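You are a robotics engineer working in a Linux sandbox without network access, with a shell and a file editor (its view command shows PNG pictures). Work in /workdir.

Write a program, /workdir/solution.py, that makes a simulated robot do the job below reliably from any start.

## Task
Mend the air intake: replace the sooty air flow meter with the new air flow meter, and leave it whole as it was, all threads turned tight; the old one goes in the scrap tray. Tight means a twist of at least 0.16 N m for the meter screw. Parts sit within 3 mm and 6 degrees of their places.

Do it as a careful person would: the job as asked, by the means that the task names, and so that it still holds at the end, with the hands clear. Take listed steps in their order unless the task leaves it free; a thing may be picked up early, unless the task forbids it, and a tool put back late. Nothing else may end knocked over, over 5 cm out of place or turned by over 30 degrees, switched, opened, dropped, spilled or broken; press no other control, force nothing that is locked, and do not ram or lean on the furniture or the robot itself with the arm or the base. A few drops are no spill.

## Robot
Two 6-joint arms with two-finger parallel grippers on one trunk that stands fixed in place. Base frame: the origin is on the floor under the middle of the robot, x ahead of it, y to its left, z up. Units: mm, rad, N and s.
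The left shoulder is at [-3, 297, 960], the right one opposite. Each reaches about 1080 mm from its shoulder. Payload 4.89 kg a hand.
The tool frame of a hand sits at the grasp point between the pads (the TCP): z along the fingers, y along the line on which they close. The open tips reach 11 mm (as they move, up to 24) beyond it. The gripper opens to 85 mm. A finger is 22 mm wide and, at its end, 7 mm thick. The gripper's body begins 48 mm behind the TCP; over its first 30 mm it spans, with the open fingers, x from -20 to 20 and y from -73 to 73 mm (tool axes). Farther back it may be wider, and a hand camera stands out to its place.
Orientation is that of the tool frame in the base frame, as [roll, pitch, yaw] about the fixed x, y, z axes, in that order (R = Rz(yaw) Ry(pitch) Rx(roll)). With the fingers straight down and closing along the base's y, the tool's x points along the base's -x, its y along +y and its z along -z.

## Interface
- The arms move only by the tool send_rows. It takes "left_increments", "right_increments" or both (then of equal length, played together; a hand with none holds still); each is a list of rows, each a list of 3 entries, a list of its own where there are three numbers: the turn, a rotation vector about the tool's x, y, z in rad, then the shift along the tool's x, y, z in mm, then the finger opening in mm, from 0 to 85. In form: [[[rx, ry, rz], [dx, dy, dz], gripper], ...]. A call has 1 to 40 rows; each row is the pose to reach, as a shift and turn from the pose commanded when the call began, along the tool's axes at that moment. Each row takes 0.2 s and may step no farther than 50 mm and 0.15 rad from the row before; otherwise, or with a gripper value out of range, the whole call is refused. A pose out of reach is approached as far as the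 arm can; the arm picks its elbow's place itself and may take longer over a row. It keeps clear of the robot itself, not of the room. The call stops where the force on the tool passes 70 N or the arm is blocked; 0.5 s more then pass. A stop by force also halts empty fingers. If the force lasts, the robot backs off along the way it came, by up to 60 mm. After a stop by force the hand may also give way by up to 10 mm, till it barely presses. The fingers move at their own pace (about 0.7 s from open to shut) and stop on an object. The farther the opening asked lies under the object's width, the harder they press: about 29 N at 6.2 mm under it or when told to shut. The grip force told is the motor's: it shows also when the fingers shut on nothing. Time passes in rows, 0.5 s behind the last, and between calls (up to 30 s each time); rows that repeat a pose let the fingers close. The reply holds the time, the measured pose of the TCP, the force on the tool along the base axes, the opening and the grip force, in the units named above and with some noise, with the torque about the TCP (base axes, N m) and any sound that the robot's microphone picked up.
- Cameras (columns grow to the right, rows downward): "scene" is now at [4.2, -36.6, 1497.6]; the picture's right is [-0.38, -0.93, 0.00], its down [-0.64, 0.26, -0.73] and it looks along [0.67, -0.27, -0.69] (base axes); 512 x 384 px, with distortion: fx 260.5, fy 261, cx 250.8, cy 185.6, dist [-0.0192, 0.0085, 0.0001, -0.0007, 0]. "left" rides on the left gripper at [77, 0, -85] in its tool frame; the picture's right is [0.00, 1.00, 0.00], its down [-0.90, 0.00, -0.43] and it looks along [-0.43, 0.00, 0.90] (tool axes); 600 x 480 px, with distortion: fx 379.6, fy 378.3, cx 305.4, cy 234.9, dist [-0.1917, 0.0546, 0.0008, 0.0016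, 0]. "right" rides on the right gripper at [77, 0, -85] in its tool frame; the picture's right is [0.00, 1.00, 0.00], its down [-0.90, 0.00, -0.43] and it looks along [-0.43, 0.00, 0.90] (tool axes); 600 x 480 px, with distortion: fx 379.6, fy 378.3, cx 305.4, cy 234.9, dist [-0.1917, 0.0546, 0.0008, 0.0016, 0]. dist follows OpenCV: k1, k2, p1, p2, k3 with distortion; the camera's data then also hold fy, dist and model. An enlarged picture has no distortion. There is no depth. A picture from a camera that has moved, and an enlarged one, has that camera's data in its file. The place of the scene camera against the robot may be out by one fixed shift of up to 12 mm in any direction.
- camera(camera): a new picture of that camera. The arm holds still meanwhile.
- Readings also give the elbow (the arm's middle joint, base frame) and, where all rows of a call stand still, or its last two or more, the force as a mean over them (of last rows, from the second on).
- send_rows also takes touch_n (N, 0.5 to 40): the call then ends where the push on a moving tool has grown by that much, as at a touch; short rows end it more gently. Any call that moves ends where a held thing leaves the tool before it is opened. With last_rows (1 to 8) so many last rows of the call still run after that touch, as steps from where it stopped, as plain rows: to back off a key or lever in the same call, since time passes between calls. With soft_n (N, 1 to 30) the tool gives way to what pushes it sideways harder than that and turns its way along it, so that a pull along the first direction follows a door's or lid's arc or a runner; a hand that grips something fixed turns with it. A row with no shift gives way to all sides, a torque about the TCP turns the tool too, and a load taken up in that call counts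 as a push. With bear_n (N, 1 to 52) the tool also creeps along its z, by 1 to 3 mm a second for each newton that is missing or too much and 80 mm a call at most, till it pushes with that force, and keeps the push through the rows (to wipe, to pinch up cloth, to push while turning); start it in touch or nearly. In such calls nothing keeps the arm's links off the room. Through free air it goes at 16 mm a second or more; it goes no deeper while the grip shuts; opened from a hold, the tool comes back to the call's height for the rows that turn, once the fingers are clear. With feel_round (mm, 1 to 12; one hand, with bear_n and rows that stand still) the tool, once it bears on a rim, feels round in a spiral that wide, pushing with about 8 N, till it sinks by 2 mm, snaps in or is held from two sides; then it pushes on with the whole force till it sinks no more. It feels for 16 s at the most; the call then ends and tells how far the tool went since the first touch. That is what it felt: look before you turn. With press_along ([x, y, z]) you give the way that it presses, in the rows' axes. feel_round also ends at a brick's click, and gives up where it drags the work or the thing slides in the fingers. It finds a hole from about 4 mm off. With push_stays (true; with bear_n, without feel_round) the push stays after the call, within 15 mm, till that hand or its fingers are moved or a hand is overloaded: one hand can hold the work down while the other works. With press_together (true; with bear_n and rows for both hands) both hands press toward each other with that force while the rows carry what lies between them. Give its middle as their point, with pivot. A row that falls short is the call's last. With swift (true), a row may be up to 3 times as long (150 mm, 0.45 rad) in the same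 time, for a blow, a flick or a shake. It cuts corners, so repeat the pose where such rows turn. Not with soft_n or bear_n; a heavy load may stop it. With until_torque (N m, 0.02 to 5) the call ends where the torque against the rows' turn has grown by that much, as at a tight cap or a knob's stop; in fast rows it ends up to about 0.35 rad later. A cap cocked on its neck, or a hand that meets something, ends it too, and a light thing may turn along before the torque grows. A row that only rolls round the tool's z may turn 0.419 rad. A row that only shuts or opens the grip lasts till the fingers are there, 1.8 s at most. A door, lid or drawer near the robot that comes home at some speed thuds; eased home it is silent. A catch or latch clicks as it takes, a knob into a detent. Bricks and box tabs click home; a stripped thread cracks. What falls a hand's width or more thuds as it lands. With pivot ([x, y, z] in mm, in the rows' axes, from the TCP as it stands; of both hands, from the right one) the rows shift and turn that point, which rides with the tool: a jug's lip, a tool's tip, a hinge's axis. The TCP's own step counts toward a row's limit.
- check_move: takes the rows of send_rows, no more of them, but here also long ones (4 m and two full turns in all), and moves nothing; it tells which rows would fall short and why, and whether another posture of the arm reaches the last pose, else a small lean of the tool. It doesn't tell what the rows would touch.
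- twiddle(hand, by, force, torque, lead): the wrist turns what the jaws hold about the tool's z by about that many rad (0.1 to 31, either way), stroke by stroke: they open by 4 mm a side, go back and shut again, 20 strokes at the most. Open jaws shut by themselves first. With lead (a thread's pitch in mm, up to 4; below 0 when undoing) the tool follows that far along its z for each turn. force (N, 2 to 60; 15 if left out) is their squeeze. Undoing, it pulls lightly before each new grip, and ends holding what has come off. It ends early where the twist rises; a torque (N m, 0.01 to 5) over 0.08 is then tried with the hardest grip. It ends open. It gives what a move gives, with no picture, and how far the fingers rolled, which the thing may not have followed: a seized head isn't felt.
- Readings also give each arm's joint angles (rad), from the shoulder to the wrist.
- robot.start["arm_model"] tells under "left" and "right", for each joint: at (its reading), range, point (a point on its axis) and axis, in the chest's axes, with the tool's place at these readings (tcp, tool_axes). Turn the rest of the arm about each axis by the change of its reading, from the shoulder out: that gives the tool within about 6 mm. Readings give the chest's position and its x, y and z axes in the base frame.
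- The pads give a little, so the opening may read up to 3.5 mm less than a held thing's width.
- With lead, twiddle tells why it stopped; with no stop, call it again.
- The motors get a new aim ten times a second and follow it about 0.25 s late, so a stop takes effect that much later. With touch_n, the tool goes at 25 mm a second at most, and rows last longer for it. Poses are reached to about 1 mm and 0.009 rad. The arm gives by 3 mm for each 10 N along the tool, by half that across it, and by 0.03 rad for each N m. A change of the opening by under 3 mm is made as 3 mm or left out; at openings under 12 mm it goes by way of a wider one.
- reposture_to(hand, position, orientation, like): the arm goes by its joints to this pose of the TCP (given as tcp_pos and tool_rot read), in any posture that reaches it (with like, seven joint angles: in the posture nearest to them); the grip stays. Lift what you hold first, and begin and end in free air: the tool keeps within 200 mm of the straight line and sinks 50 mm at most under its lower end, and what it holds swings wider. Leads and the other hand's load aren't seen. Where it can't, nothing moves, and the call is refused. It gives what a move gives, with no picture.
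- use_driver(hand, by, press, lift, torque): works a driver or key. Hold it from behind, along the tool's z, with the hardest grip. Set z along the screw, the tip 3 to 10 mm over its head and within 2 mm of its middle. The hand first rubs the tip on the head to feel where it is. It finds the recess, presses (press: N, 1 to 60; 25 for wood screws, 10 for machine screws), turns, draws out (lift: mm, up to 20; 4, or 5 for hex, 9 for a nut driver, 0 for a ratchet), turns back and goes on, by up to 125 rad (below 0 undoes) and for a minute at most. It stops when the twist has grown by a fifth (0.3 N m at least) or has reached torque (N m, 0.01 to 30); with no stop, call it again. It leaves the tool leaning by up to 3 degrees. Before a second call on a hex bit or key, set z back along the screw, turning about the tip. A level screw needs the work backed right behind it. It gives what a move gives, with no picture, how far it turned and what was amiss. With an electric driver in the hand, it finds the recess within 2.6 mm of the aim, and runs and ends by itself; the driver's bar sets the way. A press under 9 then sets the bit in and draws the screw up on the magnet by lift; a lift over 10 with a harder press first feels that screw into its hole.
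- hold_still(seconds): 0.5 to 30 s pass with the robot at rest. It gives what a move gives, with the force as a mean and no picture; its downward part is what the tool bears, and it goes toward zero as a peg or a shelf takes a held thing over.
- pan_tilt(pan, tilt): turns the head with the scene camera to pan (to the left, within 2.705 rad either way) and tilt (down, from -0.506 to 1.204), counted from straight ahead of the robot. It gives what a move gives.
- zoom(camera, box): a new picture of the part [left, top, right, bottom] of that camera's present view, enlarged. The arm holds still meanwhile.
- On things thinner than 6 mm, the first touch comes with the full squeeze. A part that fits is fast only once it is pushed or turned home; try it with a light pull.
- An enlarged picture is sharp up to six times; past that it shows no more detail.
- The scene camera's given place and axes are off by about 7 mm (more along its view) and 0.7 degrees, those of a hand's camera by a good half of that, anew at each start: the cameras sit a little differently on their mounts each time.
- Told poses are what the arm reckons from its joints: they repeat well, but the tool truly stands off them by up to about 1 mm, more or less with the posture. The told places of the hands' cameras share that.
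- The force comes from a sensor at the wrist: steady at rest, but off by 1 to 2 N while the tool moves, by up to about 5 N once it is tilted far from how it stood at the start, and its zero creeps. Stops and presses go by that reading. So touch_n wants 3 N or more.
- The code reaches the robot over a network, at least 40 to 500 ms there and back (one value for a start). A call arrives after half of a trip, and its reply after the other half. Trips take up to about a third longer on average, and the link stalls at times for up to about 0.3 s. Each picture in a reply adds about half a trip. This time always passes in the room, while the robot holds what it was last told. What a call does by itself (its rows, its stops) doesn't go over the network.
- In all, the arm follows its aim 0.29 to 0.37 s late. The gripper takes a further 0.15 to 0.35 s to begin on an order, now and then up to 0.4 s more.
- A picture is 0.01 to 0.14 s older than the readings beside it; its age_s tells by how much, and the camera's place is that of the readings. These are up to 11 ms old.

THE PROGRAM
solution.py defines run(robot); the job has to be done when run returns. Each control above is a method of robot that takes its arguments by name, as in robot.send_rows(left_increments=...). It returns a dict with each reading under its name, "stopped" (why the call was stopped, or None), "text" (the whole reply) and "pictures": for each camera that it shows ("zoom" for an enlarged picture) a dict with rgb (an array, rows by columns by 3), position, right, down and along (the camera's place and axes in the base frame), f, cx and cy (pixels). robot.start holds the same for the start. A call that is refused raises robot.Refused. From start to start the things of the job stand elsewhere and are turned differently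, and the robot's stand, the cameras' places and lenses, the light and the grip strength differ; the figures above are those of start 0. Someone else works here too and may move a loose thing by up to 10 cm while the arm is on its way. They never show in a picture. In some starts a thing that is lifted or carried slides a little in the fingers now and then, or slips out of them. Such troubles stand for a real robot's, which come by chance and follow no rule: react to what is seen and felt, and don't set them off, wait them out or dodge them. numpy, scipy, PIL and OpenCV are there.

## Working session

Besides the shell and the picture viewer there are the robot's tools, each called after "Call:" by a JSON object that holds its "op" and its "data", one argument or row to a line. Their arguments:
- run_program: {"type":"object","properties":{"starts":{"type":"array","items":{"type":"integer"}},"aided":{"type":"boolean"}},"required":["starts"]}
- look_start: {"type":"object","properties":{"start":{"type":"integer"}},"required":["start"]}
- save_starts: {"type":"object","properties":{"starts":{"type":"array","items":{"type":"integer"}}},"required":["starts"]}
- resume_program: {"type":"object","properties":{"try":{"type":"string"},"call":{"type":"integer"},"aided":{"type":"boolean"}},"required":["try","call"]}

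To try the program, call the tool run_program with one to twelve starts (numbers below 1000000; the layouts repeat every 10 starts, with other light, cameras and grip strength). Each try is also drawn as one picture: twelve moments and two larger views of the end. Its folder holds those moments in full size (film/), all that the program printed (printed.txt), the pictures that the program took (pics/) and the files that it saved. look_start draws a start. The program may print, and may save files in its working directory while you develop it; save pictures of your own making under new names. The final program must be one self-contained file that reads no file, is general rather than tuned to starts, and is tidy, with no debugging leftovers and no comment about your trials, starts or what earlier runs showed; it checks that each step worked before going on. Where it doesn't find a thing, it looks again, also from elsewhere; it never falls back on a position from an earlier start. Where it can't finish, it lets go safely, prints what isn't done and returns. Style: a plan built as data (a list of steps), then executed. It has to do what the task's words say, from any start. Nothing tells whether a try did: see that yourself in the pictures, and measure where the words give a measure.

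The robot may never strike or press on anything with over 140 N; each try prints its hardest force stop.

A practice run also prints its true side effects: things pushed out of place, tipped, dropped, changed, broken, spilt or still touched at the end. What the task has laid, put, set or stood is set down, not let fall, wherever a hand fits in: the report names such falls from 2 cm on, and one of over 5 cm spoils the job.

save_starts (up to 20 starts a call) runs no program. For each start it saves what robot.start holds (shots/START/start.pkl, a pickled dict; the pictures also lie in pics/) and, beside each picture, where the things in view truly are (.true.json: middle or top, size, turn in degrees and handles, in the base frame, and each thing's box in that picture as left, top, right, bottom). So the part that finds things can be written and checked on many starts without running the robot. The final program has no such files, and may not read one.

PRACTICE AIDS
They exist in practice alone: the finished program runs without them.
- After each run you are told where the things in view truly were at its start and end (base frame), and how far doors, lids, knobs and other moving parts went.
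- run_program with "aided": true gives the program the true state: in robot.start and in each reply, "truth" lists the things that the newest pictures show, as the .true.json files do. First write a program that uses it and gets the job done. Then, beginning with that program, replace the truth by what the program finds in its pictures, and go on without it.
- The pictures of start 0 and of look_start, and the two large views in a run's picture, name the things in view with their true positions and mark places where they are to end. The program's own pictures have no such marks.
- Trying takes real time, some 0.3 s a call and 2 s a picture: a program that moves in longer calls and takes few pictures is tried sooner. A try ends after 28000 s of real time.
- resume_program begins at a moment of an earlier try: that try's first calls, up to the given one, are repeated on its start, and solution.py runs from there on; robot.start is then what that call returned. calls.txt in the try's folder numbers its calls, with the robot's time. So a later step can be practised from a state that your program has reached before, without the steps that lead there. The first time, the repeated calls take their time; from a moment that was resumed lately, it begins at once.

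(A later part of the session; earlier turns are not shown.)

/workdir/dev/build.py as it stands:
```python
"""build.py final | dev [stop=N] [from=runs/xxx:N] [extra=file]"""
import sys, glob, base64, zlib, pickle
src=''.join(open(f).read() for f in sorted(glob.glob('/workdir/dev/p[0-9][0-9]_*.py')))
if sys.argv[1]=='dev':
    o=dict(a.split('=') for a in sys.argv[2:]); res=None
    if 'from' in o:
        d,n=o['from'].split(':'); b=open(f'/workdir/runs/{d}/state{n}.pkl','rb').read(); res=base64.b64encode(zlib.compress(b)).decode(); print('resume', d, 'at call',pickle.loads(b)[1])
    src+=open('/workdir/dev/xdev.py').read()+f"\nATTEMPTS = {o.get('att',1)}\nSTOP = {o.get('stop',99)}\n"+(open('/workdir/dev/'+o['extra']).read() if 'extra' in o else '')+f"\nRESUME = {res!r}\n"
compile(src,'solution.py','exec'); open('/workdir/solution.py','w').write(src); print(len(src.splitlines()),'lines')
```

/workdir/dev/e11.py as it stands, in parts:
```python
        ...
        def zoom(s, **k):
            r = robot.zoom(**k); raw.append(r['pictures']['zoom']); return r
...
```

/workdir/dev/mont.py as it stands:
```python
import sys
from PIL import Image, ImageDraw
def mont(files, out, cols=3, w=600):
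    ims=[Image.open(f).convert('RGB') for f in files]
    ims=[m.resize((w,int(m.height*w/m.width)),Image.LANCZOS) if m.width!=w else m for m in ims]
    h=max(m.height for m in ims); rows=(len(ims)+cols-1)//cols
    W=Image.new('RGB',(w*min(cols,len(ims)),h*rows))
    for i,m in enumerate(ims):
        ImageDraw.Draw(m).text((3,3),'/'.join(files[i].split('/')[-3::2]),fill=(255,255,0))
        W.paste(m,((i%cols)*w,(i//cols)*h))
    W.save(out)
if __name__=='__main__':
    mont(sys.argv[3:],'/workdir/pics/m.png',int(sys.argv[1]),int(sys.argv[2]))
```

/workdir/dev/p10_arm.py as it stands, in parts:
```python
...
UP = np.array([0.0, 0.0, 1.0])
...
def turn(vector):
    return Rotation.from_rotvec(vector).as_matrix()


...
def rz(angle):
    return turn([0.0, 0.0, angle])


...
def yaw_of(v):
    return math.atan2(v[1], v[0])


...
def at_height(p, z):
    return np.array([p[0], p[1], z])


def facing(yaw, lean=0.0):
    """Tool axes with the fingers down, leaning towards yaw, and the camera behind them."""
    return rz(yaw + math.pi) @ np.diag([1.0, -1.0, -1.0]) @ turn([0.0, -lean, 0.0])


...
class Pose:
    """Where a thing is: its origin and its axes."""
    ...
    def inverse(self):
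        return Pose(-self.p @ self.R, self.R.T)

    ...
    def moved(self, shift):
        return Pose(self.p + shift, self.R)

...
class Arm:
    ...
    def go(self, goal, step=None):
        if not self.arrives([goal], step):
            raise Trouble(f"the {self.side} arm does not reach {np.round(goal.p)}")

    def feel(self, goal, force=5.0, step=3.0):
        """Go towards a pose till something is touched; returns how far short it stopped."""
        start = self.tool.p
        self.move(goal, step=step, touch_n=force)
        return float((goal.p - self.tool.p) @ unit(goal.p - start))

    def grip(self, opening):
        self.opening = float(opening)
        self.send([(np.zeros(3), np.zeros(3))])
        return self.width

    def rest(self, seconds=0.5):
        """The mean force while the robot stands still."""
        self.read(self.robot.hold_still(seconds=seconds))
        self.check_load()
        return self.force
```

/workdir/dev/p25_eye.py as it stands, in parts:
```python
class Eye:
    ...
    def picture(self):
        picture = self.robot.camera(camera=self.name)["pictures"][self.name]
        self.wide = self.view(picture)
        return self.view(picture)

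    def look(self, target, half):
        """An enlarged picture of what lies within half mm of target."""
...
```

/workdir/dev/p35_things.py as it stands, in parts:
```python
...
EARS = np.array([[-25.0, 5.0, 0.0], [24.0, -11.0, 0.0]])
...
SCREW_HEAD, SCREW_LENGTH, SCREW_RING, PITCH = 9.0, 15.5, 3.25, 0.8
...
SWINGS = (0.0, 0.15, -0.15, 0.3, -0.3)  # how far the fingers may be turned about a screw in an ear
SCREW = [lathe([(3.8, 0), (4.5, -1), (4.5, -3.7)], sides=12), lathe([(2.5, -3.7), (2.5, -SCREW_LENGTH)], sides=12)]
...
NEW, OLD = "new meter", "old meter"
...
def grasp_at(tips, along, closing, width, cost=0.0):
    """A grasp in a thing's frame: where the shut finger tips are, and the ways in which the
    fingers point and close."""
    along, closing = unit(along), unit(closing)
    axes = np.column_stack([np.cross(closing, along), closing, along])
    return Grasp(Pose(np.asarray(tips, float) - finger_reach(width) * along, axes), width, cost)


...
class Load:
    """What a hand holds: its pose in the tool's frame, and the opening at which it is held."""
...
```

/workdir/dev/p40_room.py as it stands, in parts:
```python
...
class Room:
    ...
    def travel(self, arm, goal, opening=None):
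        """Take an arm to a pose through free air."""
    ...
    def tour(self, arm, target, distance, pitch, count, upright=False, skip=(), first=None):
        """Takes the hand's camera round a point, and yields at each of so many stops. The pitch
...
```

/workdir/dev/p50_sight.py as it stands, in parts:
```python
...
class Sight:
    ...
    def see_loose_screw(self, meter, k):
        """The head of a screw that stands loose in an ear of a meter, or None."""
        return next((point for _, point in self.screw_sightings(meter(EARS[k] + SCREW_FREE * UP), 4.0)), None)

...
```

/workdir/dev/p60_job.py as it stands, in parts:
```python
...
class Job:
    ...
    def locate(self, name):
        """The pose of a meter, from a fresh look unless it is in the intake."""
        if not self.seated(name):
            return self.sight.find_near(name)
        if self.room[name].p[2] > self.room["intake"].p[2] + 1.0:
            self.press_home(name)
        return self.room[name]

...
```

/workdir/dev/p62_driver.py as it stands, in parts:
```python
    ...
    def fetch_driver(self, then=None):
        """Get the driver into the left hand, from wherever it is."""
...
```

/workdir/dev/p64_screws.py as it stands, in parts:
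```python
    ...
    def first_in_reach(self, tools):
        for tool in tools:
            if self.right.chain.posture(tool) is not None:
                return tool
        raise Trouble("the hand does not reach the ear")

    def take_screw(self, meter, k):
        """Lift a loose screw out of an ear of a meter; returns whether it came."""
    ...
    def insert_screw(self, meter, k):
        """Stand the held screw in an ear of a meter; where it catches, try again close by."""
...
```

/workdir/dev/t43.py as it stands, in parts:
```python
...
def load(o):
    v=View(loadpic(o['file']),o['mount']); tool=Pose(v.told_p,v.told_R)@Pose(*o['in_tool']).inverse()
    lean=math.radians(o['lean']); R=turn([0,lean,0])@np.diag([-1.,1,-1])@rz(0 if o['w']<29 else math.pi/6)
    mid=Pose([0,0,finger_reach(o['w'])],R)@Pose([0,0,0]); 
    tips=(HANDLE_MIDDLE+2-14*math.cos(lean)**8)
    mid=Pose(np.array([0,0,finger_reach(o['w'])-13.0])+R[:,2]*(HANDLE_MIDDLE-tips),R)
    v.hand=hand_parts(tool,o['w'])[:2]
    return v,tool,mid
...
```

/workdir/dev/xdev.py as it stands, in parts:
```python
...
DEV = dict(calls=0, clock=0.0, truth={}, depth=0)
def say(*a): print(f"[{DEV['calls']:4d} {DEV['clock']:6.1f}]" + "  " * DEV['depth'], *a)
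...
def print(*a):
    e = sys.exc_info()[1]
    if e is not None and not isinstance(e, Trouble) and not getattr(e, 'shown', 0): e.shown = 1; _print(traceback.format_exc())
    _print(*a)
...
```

View /workdir/pics/m.png

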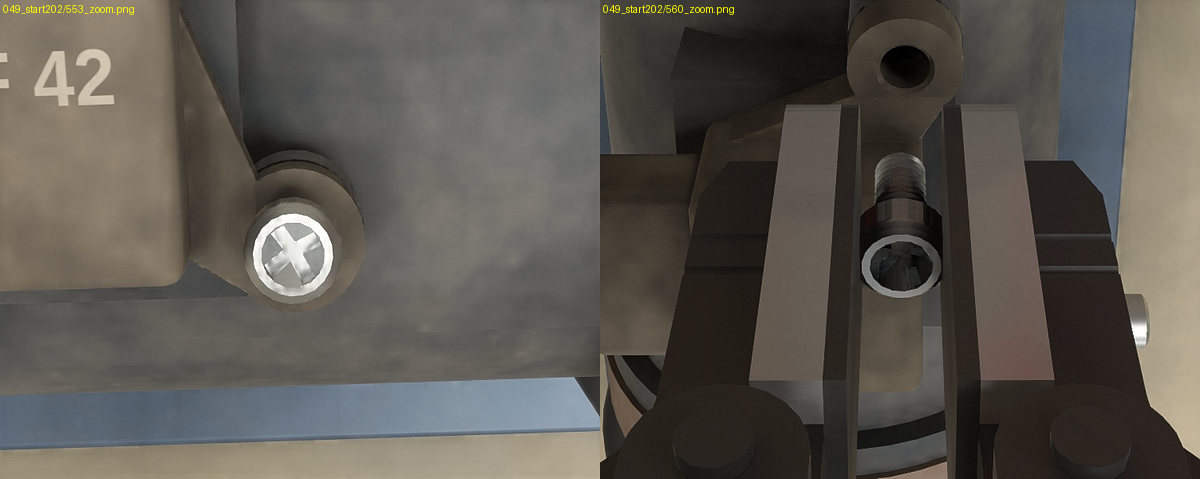

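```bash
cd /workdir; cat > solution.py <<'EOF'
import numpy as np
def show(tag, r):
    print(tag, r.get('clock'), r['right_tcp_pos'], r['right_tool_rot'], r['right_width'], r['right_contact_force'], r.get('stopped'))
    for t in r.get('truth') or []:
        if 'screw' in t['name'] and 'driver' not in t['name'] or 'new' in t['name']: print('    ', {k: v for k, v in t.items() if k != 'box'})
def run(robot):
    def shot(tag):
        show(tag, robot.zoom(camera='right', box=[245, 100, 365, 220]))
    shot('start')
    for k in range(5):
        r = robot.send_rows(right_increments=[[[0,0,0],[0,0,d],0] for d in (1.0, 2.0)], touch_n=3.0); show('move', r); shot(k)
        if r['stopped']: break
    robot.send_rows(right_increments=[[[0,0,0],[0,0,0],20]]); shot('open')
    robot.send_rows(right_increments=[[[0,0,0],[0,0,-d],20] for d in (8,16,24,30)]); shot('back')
EOF
python3 - <<'EOF'
import json
print(json.load(open('/workdir/runs/049_start202/pics/560_zoom.json')))
import numpy as np
p=np.array([0,0,20.])-[77,0,-85]; print(p@[-.9,0,-.43]/(p@[-.43,0,.9])*378+235)
EOF
```

```text
{'position': [949.0, -279.0, 975.6], 'right': [-0.7079, -0.7063, -0.0041], 'down': [-0.639, 0.6381, 0.4296], 'along': [-0.3008, 0.3067, -0.903], 'f': 1370.4, 'cx': 297.7, 'cy': -70.5, 'age_s': 0.125}
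306.5359297860669
```

```bash
cd /workdir; sed -i 's/box=\[245, 100, 365, 220\]/box=[235, 230, 375, 350]/' solution.py; grep box= solution.py
```

```text
        show(tag, robot.zoom(camera='right', box=[235, 230, 375, 350]))
```

Call:
{"op": "resume_program", "data": {
  "try": "051_start117",
  "call": 259,
  "aided": true
}}

```text
start 117: the program crashed; ended at 479 s after 1 calls; force stops 0; side effects: meter driver is still touched; meter screw is still touched; picture: runs/052_start117/film.png
truly, at the start (base frame, mm): new air flow meter middle [667.0, -105.0, 757.0], turned -103.0 degrees; sooty air flow meter middle [887.0, -195.0, 822.0], turned -45.0 degrees; scrap tray top [973.0, -417.0, 744.0], turned -37.0 degrees; meter stand middle [726.0, -33.0, 765.0], turned -72.0 degrees
truly, at the end (base frame, mm): new air flow meter middle [686.0, -44.0, 777.0], turned 74.0 degrees; meter screw middle [708.0, -25.0, 811.0], turned -6.0 degrees; sooty air flow meter middle [887.0, -195.0, 822.0], turned -45.0 degrees; scrap tray top [973.0, -417.0, 744.0], turned -37.0 degrees; green screwdriver middle [555.0, 136.0, 868.0], turned 30.0 degrees; meter stand middle [726.0, -33.0, 765.0], turned -72.0 degrees; leaflet middle [1093.0, 96.0, 873.0], turned -38.0 degrees; tool stand middle [1102.0, -228.0, 770.0], turned -14.0 degrees
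Traceback (most recent call last):
  File "solution.py", line 9, in run
    shot('start')
    ~~~~^^^^^^^^^
  File "solution.py", line 8, in shot
    show(tag, robot.zoom(camera='right', box=[235, 230, 375, 350]))
    ~~~~^^^^^^^^^^^^^^^^^^^^^^^^^^^^^^^^^^^^^^^^^^^^^^^^^^^^^^^^^^^
  File "solution.py", line 3, in show
    print(tag, r.get('clock'), r['right_tcp_pos'], r['right_tool_rot'], r['right_width'], r['right_contact_force'], r.get('stopped'))
                               ~^^^^^^^^^^^^^^^^^
KeyError: 'right_tcp_pos'
```

```bash
cd /workdir; sed -i "s/print(tag, r.get('clock'), .*/print(tag, [r.get(k) for k in ('clock','right_tcp_pos','right_width','right_contact_force','stopped')])/" solution.py; ls runs/052_start117/pics
```

```text
301_zoom.json
301_zoom.png
```

Call:
{"op": "resume_program", "data": {
  "try": "051_start117",
  "call": 259,
  "aided": true
}}

```text
start 117: the program ran to its end; ended at 488 s after 15 calls; force stops 0; side effects: meter driver is still touched; picture: runs/053_start117/film.png
truly, at the start (base frame, mm): new air flow meter middle [667.0, -105.0, 757.0], turned -103.0 degrees; sooty air flow meter middle [887.0, -195.0, 822.0], turned -45.0 degrees; scrap tray top [973.0, -417.0, 744.0], turned -37.0 degrees; meter stand middle [726.0, -33.0, 765.0], turned -72.0 degrees
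truly, at the end (base frame, mm): new air flow meter middle [686.0, -44.0, 777.0], turned 74.0 degrees; meter screw middle [679.0, -68.0, 798.0], turned -4.0 degrees; meter screw middle [711.0, -8.0, 798.0], turned -1.0 degrees; sooty air flow meter middle [887.0, -195.0, 822.0], turned -45.0 degrees; green screwdriver middle [555.0, 136.0, 868.0], turned 30.0 degrees; meter stand middle [726.0, -33.0, 765.0], turned -72.0 degrees; leaflet middle [1093.0, 96.0, 873.0], turned -38.0 degrees
_top_z': [746.0, 808.0]}
     {'name': 'meter screw', 'centre': [708.0, -25.0, 804.0], 'size': [9.0, 9.0, 15.0], 'yaw': -6.0, 'tilt': 15, 'foot_top_z': [796.0, 813.0]}
move [483.2, [708.9, -22.3, 825.1], 8.9, [-0.2, 0.1, 1.9], None]
     {'name': 'new air flow meter', 'centre': [686.0, -44.0, 777.0], 'size': [62.0, 45.0, 62.0], 'yaw': 74.0, 'tilt': 0, 'foot_top_z': [746.0, 808.0]}
     {'name': 'meter screw', 'centre': [708.0, -25.0, 803.0], 'size': [9.0, 9.0, 15.0], 'yaw': -6.0, 'tilt': 15, 'foot_top_z': [794.0, 812.0]}
3 [None, None, None, None, None]
     {'name': 'new air flow meter', 'centre': [686.0, -44.0, 777.0], 'size': [62.0, 45.0, 62.0], 'yaw': 74.0, 'tilt': 0, 'foot_top_z': [746.0, 808.0]}
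     {'name': 'meter screw', 'centre': [708.0, -25.0, 803.0], 'size': [9.0, 9.0, 15.0], 'yaw': -6.0, 'tilt': 15, 'foot_top_z': [794.0, 812.0]}
move [484.6, [708.9, -22.2, 825.0], 8.9, [0.2, 0.4, 0.7], "stopped in row 2 (right hand): the force on the tool changed by as much as was asked; the commanded pose now lies on the row's line, as far along as the tool got"]
     {'name': 'new air flow meter', 'centre': [686.0, -44.0, 777.0], 'size': [62.0, 45.0, 62.0], 'yaw': 74.0, 'tilt': 0, 'foot_top_z': [746.0, 808.0]}
     {'name': 'meter screw', 'centre': [708.0, -25.0, 803.0], 'size': [9.0, 9.0, 15.0], 'yaw': -6.0, 'tilt': 15, 'foot_top_z': [794.0, 812.0]}
4 [None, None, None, None, None]
     {'name': 'new air flow meter', 'centre': [686.0, -44.0, 777.0], 'size': [62.0, 45.0, 62.0], 'yaw': 74.0, 'tilt': 0, 'foot_top_z': [746.0, 808.0]}
     {'name': 'meter screw', 'centre': [708.0, -25.0, 803.0], 'size': [9.0, 9.0, 15.0], 'yaw': -6.0, 'tilt': 15, 'foot_top_z': [794.0, 812.0]}
open [None, None, None, None, None]
     {'name': 'new air flow meter', 'centre': [686.0, -44.0, 777.0], 'size': [62.0, 45.0, 62.0], 'yaw': 74.0, 'tilt': 0, 'foot_top_z': [746.0, 808.0]}
     {'name': 'meter screw', 'centre': [711.0, -8.0, 798.0], 'size': [9.0, 9.0, 15.0], 'yaw': -1.0, 'tilt': 180, 'foot_top_z': [790.0, 805.0]}
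back [None, None, None, None, None]
     {'name': 'new air flow meter', 'centre': [686.0, -44.0, 777.0], 'size': [62.0, 45.0, 62.0], 'yaw': 74.0, 'tilt': 0, 'foot_top_z': [746.0, 808.0]}
     {'name': 'meter screw', 'centre': [679.0, -68.0, 798.0], 'size': [9.0, 9.0, 15.0], 'yaw': -4.0, 'tilt': 0, 'foot_top_z': [790.0, 805.0]}
     {'name': 'meter screw', 'centre': [711.0, -8.0, 798.0], 'size': [9.0, 9.0, 15.0], 'yaw': -1.0, 'tilt': 180, 'foot_top_z': [790.0, 805.0]}
```

```bash
cd /workdir/runs; head -30 053_start117/printed.txt | grep -v "new air"; python3 ../dev/mont.py 4 400 053_start117/pics/*.png
```

```text
start [None, None, None, None, None]
     {'name': 'meter screw', 'centre': [708.0, -25.0, 811.0], 'size': [9.0, 9.0, 15.0], 'yaw': -6.0, 'tilt': 15, 'foot_top_z': [802.0, 819.0]}
move [479.6, [708.8, -22.3, 830.5], 8.9, [0.0, -0.3, -0.2], None]
     {'name': 'meter screw', 'centre': [708.0, -25.0, 809.0], 'size': [9.0, 9.0, 15.0], 'yaw': -6.0, 'tilt': 15, 'foot_top_z': [800.0, 817.0]}
0 [None, None, None, None, None]
     {'name': 'meter screw', 'centre': [708.0, -25.0, 809.0], 'size': [9.0, 9.0, 15.0], 'yaw': -6.0, 'tilt': 15, 'foot_top_z': [800.0, 817.0]}
move [480.8, [708.8, -22.2, 828.4], 8.9, [0.5, 0.0, -0.1], None]
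     {'name': 'meter screw', 'centre': [708.0, -25.0, 807.0], 'size': [9.0, 9.0, 15.0], 'yaw': -6.0, 'tilt': 15, 'foot_top_z': [798.0, 815.0]}
1 [None, None, None, None, None]
     {'name': 'meter screw', 'centre': [708.0, -25.0, 807.0], 'size': [9.0, 9.0, 15.0], 'yaw': -6.0, 'tilt': 15, 'foot_top_z': [798.0, 815.0]}
move [482.0, [708.9, -22.4, 826.3], 8.9, [0.2, -0.1, 0.4], None]
     {'name': 'meter screw', 'centre': [708.0, -25.0, 804.0], 'size': [9.0, 9.0, 15.0], 'yaw': -6.0, 'tilt': 15, 'foot_top_z': [796.0, 813.0]}
2 [None, None, None, None, None]
     {'name': 'meter screw', 'centre': [708.0, -25.0, 804.0], 'size': [9.0, 9.0, 15.0], 'yaw': -6.0, 'tilt': 15, 'foot_top_z': [796.0, 813.0]}
move [483.2, [708.9, -22.3, 825.1], 8.9, [-0.2, 0.1, 1.9], None]
     {'name': 'meter screw', 'centre': [708.0, -25.0, 803.0], 'size': [9.0, 9.0, 15.0], 'yaw': -6.0, 'tilt': 15, 'foot_top_z': [794.0, 812.0]}
3 [None, None, None, None, None]
     {'name': 'meter screw', 'centre': [708.0, -25.0, 803.0], 'size': [9.0, 9.0, 15.0], 'yaw': -6.0, 'tilt': 15, 'foot_top_z': [794.0, 812.0]}
move [484.6, [708.9, -22.2, 825.0], 8.9, [0.2, 0.4, 0.7], "stopped in row 2 (right hand): the force on the tool changed by as much as was asked; the commanded pose now lies on the row's line, as far along as the tool got"]
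     {'name': 'meter screw', 'centre': [708.0, -25.0, 803.0], 'size': [9.0, 9.0, 15.0], 'yaw': -6.0, 'tilt': 15, 'foot_top_z': [794.0, 812.0]}
```

View /workdir/pics/m.png

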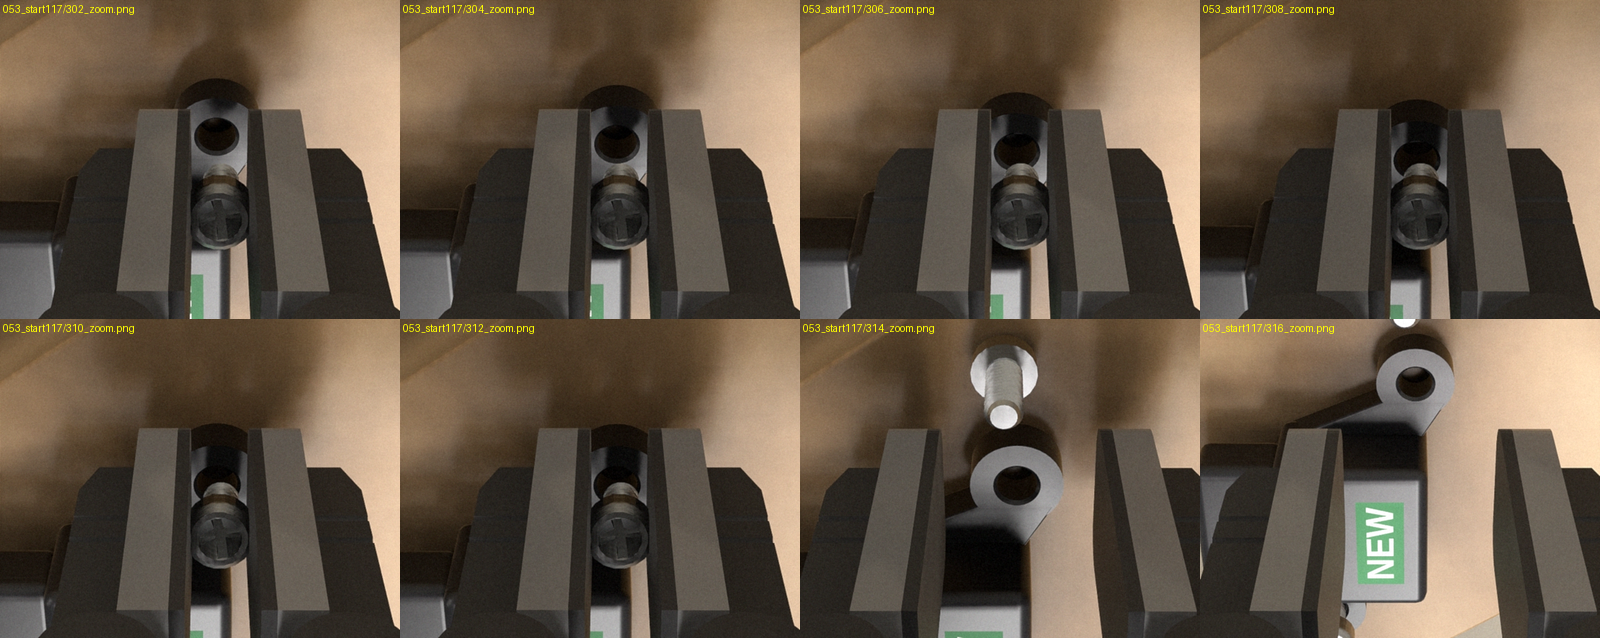

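```bash
cd /workdir; cat > solution.py <<'EOF'
import numpy as np
def show(tag, r):
    if 'right_tcp_pos' in r: print(tag, [r.get(k) for k in ('clock','right_tcp_pos','right_width','right_contact_force')], str(r.get('stopped'))[:60])
    for t in r.get('truth') or []:
        if 'meter screw' in t['name'] and 'right_tcp_pos' not in r: print('    ', t['centre'], t['tilt'], t['foot_top_z'])
def run(robot):
    def shot(tag):
        show(tag, robot.zoom(camera='right', box=[235, 230, 375, 350]))
    def down(d, **k):
        r = robot.send_rows(right_increments=[[[0,0,0],[0,0,x],0] for x in np.arange(1, d + 0.1, 1.0).tolist()], **k); show(f'down {d} {k}', r); shot(0)
    down(13, touch_n=3.0)
    down(5, touch_n=6.0)
    down(6, touch_n=10.0)
    down(8, touch_n=15.0)
    robot.send_rows(right_increments=[[[0,0,0],[0,0,0],20]]); shot('open')
    robot.send_rows(right_increments=[[[0,0,0],[0,0,-d],20] for d in (8,16,24,30)]); shot('back')
    print('.' * 1500)
EOF
```

```text
(no output)
```

Call:
{"op": "resume_program", "data": {
  "try": "051_start117",
  "call": 259,
  "aided": true
}}

```text
start 117: the program ran to its end; ended at 491 s after 12 calls; force stops 0; side effects: meter driver is still touched; picture: runs/054_start117/film.png
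truly, at the start (base frame, mm): new air flow meter middle [667.0, -105.0, 757.0], turned -103.0 degrees; sooty air flow meter middle [887.0, -195.0, 822.0], turned -45.0 degrees; scrap tray top [973.0, -417.0, 744.0], turned -37.0 degrees; meter stand middle [726.0, -33.0, 765.0], turned -72.0 degrees
truly, at the end (base frame, mm): new air flow meter middle [686.0, -45.0, 777.0], turned 74.0 degrees; meter screw middle [679.0, -68.0, 798.0], turned -4.0 degrees; meter screw middle [708.0, -24.0, 798.0], turned -1.0 degrees; sooty air flow meter middle [887.0, -195.0, 822.0], turned -45.0 degrees; green screwdriver middle [555.0, 136.0, 868.0], turned 30.0 degrees; meter stand middle [726.0, -33.0, 765.0], turned -72.0 degrees; leaflet middle [1093.0, 96.0, 873.0], turned -38.0 degrees; tool stand middle [1102.0, -228.0, 770.0], turned -14.0 degrees
down 13 {'touch_n': 3.0} [481.1, [708.6, -22.4, 825.0], 8.9, [0.2, 0.3, 0.9]] stopped in row 10 (right hand): the force on the tool change
     [708.0, -25.0, 803.0] 15 [794.0, 812.0]
down 5 {'touch_n': 6.0} [482.7, [708.6, -22.3, 825.0], 8.9, [0.3, 0.4, 0.8]] stopped in row 5 (right hand): the force on the tool changed
     [708.0, -25.0, 803.0] 15 [794.0, 812.0]
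down 6 {'touch_n': 10.0} [484.9, [708.8, -21.9, 824.8], 8.9, [0.2, 0.4, 0.9]] stopped in row 6 (right hand): the force on the tool changed
     [708.0, -24.0, 803.0] 18 [794.0, 812.0]
down 8 {'touch_n': 15.0} [487.3, [708.9, -22.1, 820.4], 8.9, [-1.5, -0.2, 9.7]] None
     [708.0, -25.0, 799.0] 18 [790.0, 808.0]
     [708.0, -24.0, 798.0] 25 [788.0, 807.0]
     [708.0, -24.0, 798.0] 25 [788.0, 807.0]
............................................................................................................................................................................................................................................................................................................................................................................................................................................................................................................................................................................................................................................................................................................................................................................................................................................................................................................................................................................................................................................................................................................................................................................................................................................................................................................................................................................................................................................................................................................................................................
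```

```bash
cd /workdir/runs; d=$(ls -d 0* | tail -1); head -30 $d/printed.txt | cut -c1-200; python3 ../dev/mont.py 6 270 $d/pics/*.png
```

```text
down 13 {'touch_n': 3.0} [481.1, [708.6, -22.4, 825.0], 8.9, [0.2, 0.3, 0.9]] stopped in row 10 (right hand): the force on the tool change
     [708.0, -25.0, 803.0] 15 [794.0, 812.0]
down 5 {'touch_n': 6.0} [482.7, [708.6, -22.3, 825.0], 8.9, [0.3, 0.4, 0.8]] stopped in row 5 (right hand): the force on the tool changed
     [708.0, -25.0, 803.0] 15 [794.0, 812.0]
down 6 {'touch_n': 10.0} [484.9, [708.8, -21.9, 824.8], 8.9, [0.2, 0.4, 0.9]] stopped in row 6 (right hand): the force on the tool changed
     [708.0, -24.0, 803.0] 18 [794.0, 812.0]
down 8 {'touch_n': 15.0} [487.3, [708.9, -22.1, 820.4], 8.9, [-1.5, -0.2, 9.7]] None
     [708.0, -25.0, 799.0] 18 [790.0, 808.0]
     [708.0, -24.0, 798.0] 25 [788.0, 807.0]
     [708.0, -24.0, 798.0] 25 [788.0, 807.0]
........................................................................................................................................................................................................
```

View /workdir/pics/m.png

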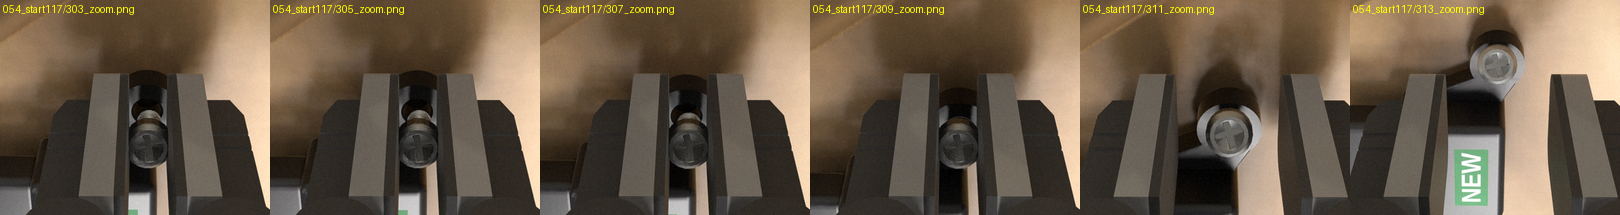

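```bash
cd /workdir/runs; for d in 03[0-9]* 04* 050* 051*; do if grep -q "TEST DROP" $d/printed.txt; then continue; fi; n=$(grep -c "take_screw.*True" $d/printed.txt); m=$(grep -c " take \[.* meter" $d/printed.txt); k=$(grep -c " take \[driver" $d/printed.txt); echo "$d screws=$n meters=$m driver=$k : $(grep -v '^\[' $d/printed.txt | grep 'slipped' | sed -e 's/ slipped out.*//' | cut -c1-70 | tr '\n' ';')"; done | awk '{print} {split($2,a,"=");s+=a[2];split($3,a,"=");m+=a[2];split($4,a,"=");k+=a[2]} END{print s,m,k}' | grep -v ': $'
```

```text
032_start52 screws=0 meters=3 driver=1 : stand the new meter in the meter stand: the new meter;
036_start58 screws=2 meters=2 driver=6 : undo the second screw: the driver;
037_start62 screws=0 meters=1 driver=0 : stand the new meter in the meter stand: the new meter;
038_start62 screws=2 meters=4 driver=3 : push the new meter home: the new meter;
038_start71 screws=2 meters=3 driver=2 : push the new meter home: the new meter;
038_start78 screws=2 meters=5 driver=5 : push the new meter home: the new meter;
043_start80 screws=0 meters=1 driver=1 : fetch the driver: the driver;
043_start81 screws=2 meters=3 driver=5 : stand the driver in its rack: the driver;
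043_start84 screws=2 meters=5 driver=13 : stand the new meter in the meter stand: the new meter;stand the driver in its rack: the driver;
043_start85 screws=2 meters=3 driver=10 : undo the first screw: the driver;undo the first screw: the driver;stand the driver in its rack: the driver;
043_start86 screws=2 meters=4 driver=6 : undo the first screw: the driver;lay the old meter in the scrap tray: the old meter;
043_start88 screws=0 meters=1 driver=2 : undo the first screw: the driver;
044_start80 screws=0 meters=0 driver=3 : fetch the driver: the driver;
046_start90 screws=0 meters=1 driver=3 : fetch the driver: the driver;
046_start95 screws=2 meters=3 driver=12 : fetch the driver: the driver;stand the driver in its rack: the driver;stand the driver in its rack: the driver;stand the driver in its rack: the driver;
046_start99 screws=2 meters=2 driver=7 : move the first screw to the new meter: the driver;move the first screw to the new meter: the driver;lay the old meter in the scrap tray: the old meter;
050_start107 screws=6 meters=4 driver=7 : drive the second screw tight: the driver;
051_start100 screws=6 meters=4 driver=9 : drive the first screw tight: the driver;drive the first screw tight: the driver;drive the first screw tight: the driver;
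051_start109 screws=6 meters=4 driver=5 : stand the driver in its rack: the driver;
051_start118 screws=6 meters=3 driver=11 : undo the second screw: the driver;stand the driver in its rack: the driver;stand the driver in its rack: the driver;
138 189 248
```

```bash
cd /workdir/dev; mkdir -p old5; cp p[0-9][0-9]_*.py old5/; cat > x_held.py <<'EOF'
PAD = 0
ALIKE = 4
def screw_truth(): return [(t['centre'], t['tilt']) for t in DEV['reply'].get('truth', []) if t['name'] == 'meter screw']
def extra(job):
    arm, sight, room = job.right, job.sight, job.room
    rng = np.random.default_rng(int(time.time() * 1000) % 1000003)
    data = []
    def shot(tag):
        view = sight.eye.look(arm.tool([0, 0, 20.0]), 19.0)
        d = {k: v for k, v in view.__dict__.items() if k != 'logs'}
        data.append((tag, d, (arm.tool.p, arm.tool.R), (arm.load.in_hand.p, arm.load.in_hand.R), screw_truth(), arm.width))
        pickle.dump(data, open('held.pkl', 'wb'))
        say('shot', tag, arm.tool @ arm.load.in_hand, screw_truth())
    job.fetch_driver()
    where = [OLD, OLD]
    for trial in range(6):
      try:
        k = trial % 2; source = where[k]; target = NEW if source == OLD else OLD
        job.locate(NEW)
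        head = sight.see_loose_screw(room[source], k)
        if head is None: break
        outward = math.copysign(1.0, EARS[k][0])
        tilt = 0.0 if trial < 2 else math.radians(rng.uniform(-20, 20))
        dx, dz = (0.0, 0.0) if trial < 2 else (rng.uniform(0, 3), rng.uniform(0.8, 2.5))
        grasp = grasp_at([(3.5 + dx) * outward, 0, -7.5 + dz], -UP, [0, -outward, 0], SCREW_HEAD)
        nominal = grasp_at([3.5 * outward, 0, -7.5], -UP, [0, -outward, 0], SCREW_HEAD)
        g = Pose([0, 0, -2.0], turn([0, tilt, 0])) @ Pose([0, 0, 2.0]) @ grasp.tool
        tool = job.first_in_reach([Pose(head, rz(room[source].yaw + s)) @ g for s in SWINGS])
        say('trial', trial, 'tilt', math.degrees(tilt), dx, dz)
        room.travel(arm, tool.moved(25.0 * UP), 20.0)
        if arm.feel(tool, 5.0, 2.0) > 2.0:
            arm.go(arm.aim.moved(30 * UP)); continue
        miss = (tool.inverse() @ arm.tool).p
        arm.grip(0.0)
        arm.load = Load('screw', SCREW, g.inverse().moved(-miss * [1, 0, 1]), arm.width)
        arm.feel(arm.aim.moved(25.0 * UP), 15.0, 2.5)
        shot('source')
        for name in (target,):
            for swing in (0.0,):
                t = job.first_in_reach([Pose(room[name](EARS[k] + (SCREW_LENGTH + 25) * UP), rz(room[name].yaw + swing + s)) @ nominal.tool for s in SWINGS])
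                room.travel(arm, t); shot(name)
                arm.go(t.moved(-15 * UP), step=8.0); shot(name + ' low')
                arm.go(t.moved(40 * UP), step=20.0); shot(name + ' high')
        job.insert_screw(room[target], k)
        where[k] = target
        say('seen', sight.see_loose_screw(room[target], k), screw_truth())
      except Trouble as e:
        say('TROUBLE', e); break
    # dropped screws
    drops = []
    for k in range(2):
      try:
        if not arm.load:
            job.locate(NEW)
            job.heads[k] = sight.see_loose_screw(room[where[k]], k)
            if job.heads[k] is None or not job.take_screw(room[where[k]], k): continue
        s = rng.uniform(0, 1)
        spot = at_height(s * room['intake'].p + (1 - s) * room[NEW].p, sight.level + (200 if 0.15 < s < 0.9 else 150))
        room.travel(arm, Pose(spot, facing(yaw_of(spot - arm.base))))
        arm.load = None; arm.grip(40.0); arm.rest(2.0)
        for _ in room.tour(arm, at_height(spot, sight.level + 30), 330.0, 10, 2):
            v = sight.eye.picture(); say('dropped at', spot, screw_truth())
            drops.append(({k: x for k, x in v.__dict__.items() if k != 'logs'}, screw_truth()))
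        pickle.dump(drops, open('drops.pkl', 'wb'))
      except Trouble as e:
        say('TROUBLE', e); break
EOF
python3 build.py dev att=30 stop=9 extra=x_held.py
```

```text
2705 lines
```

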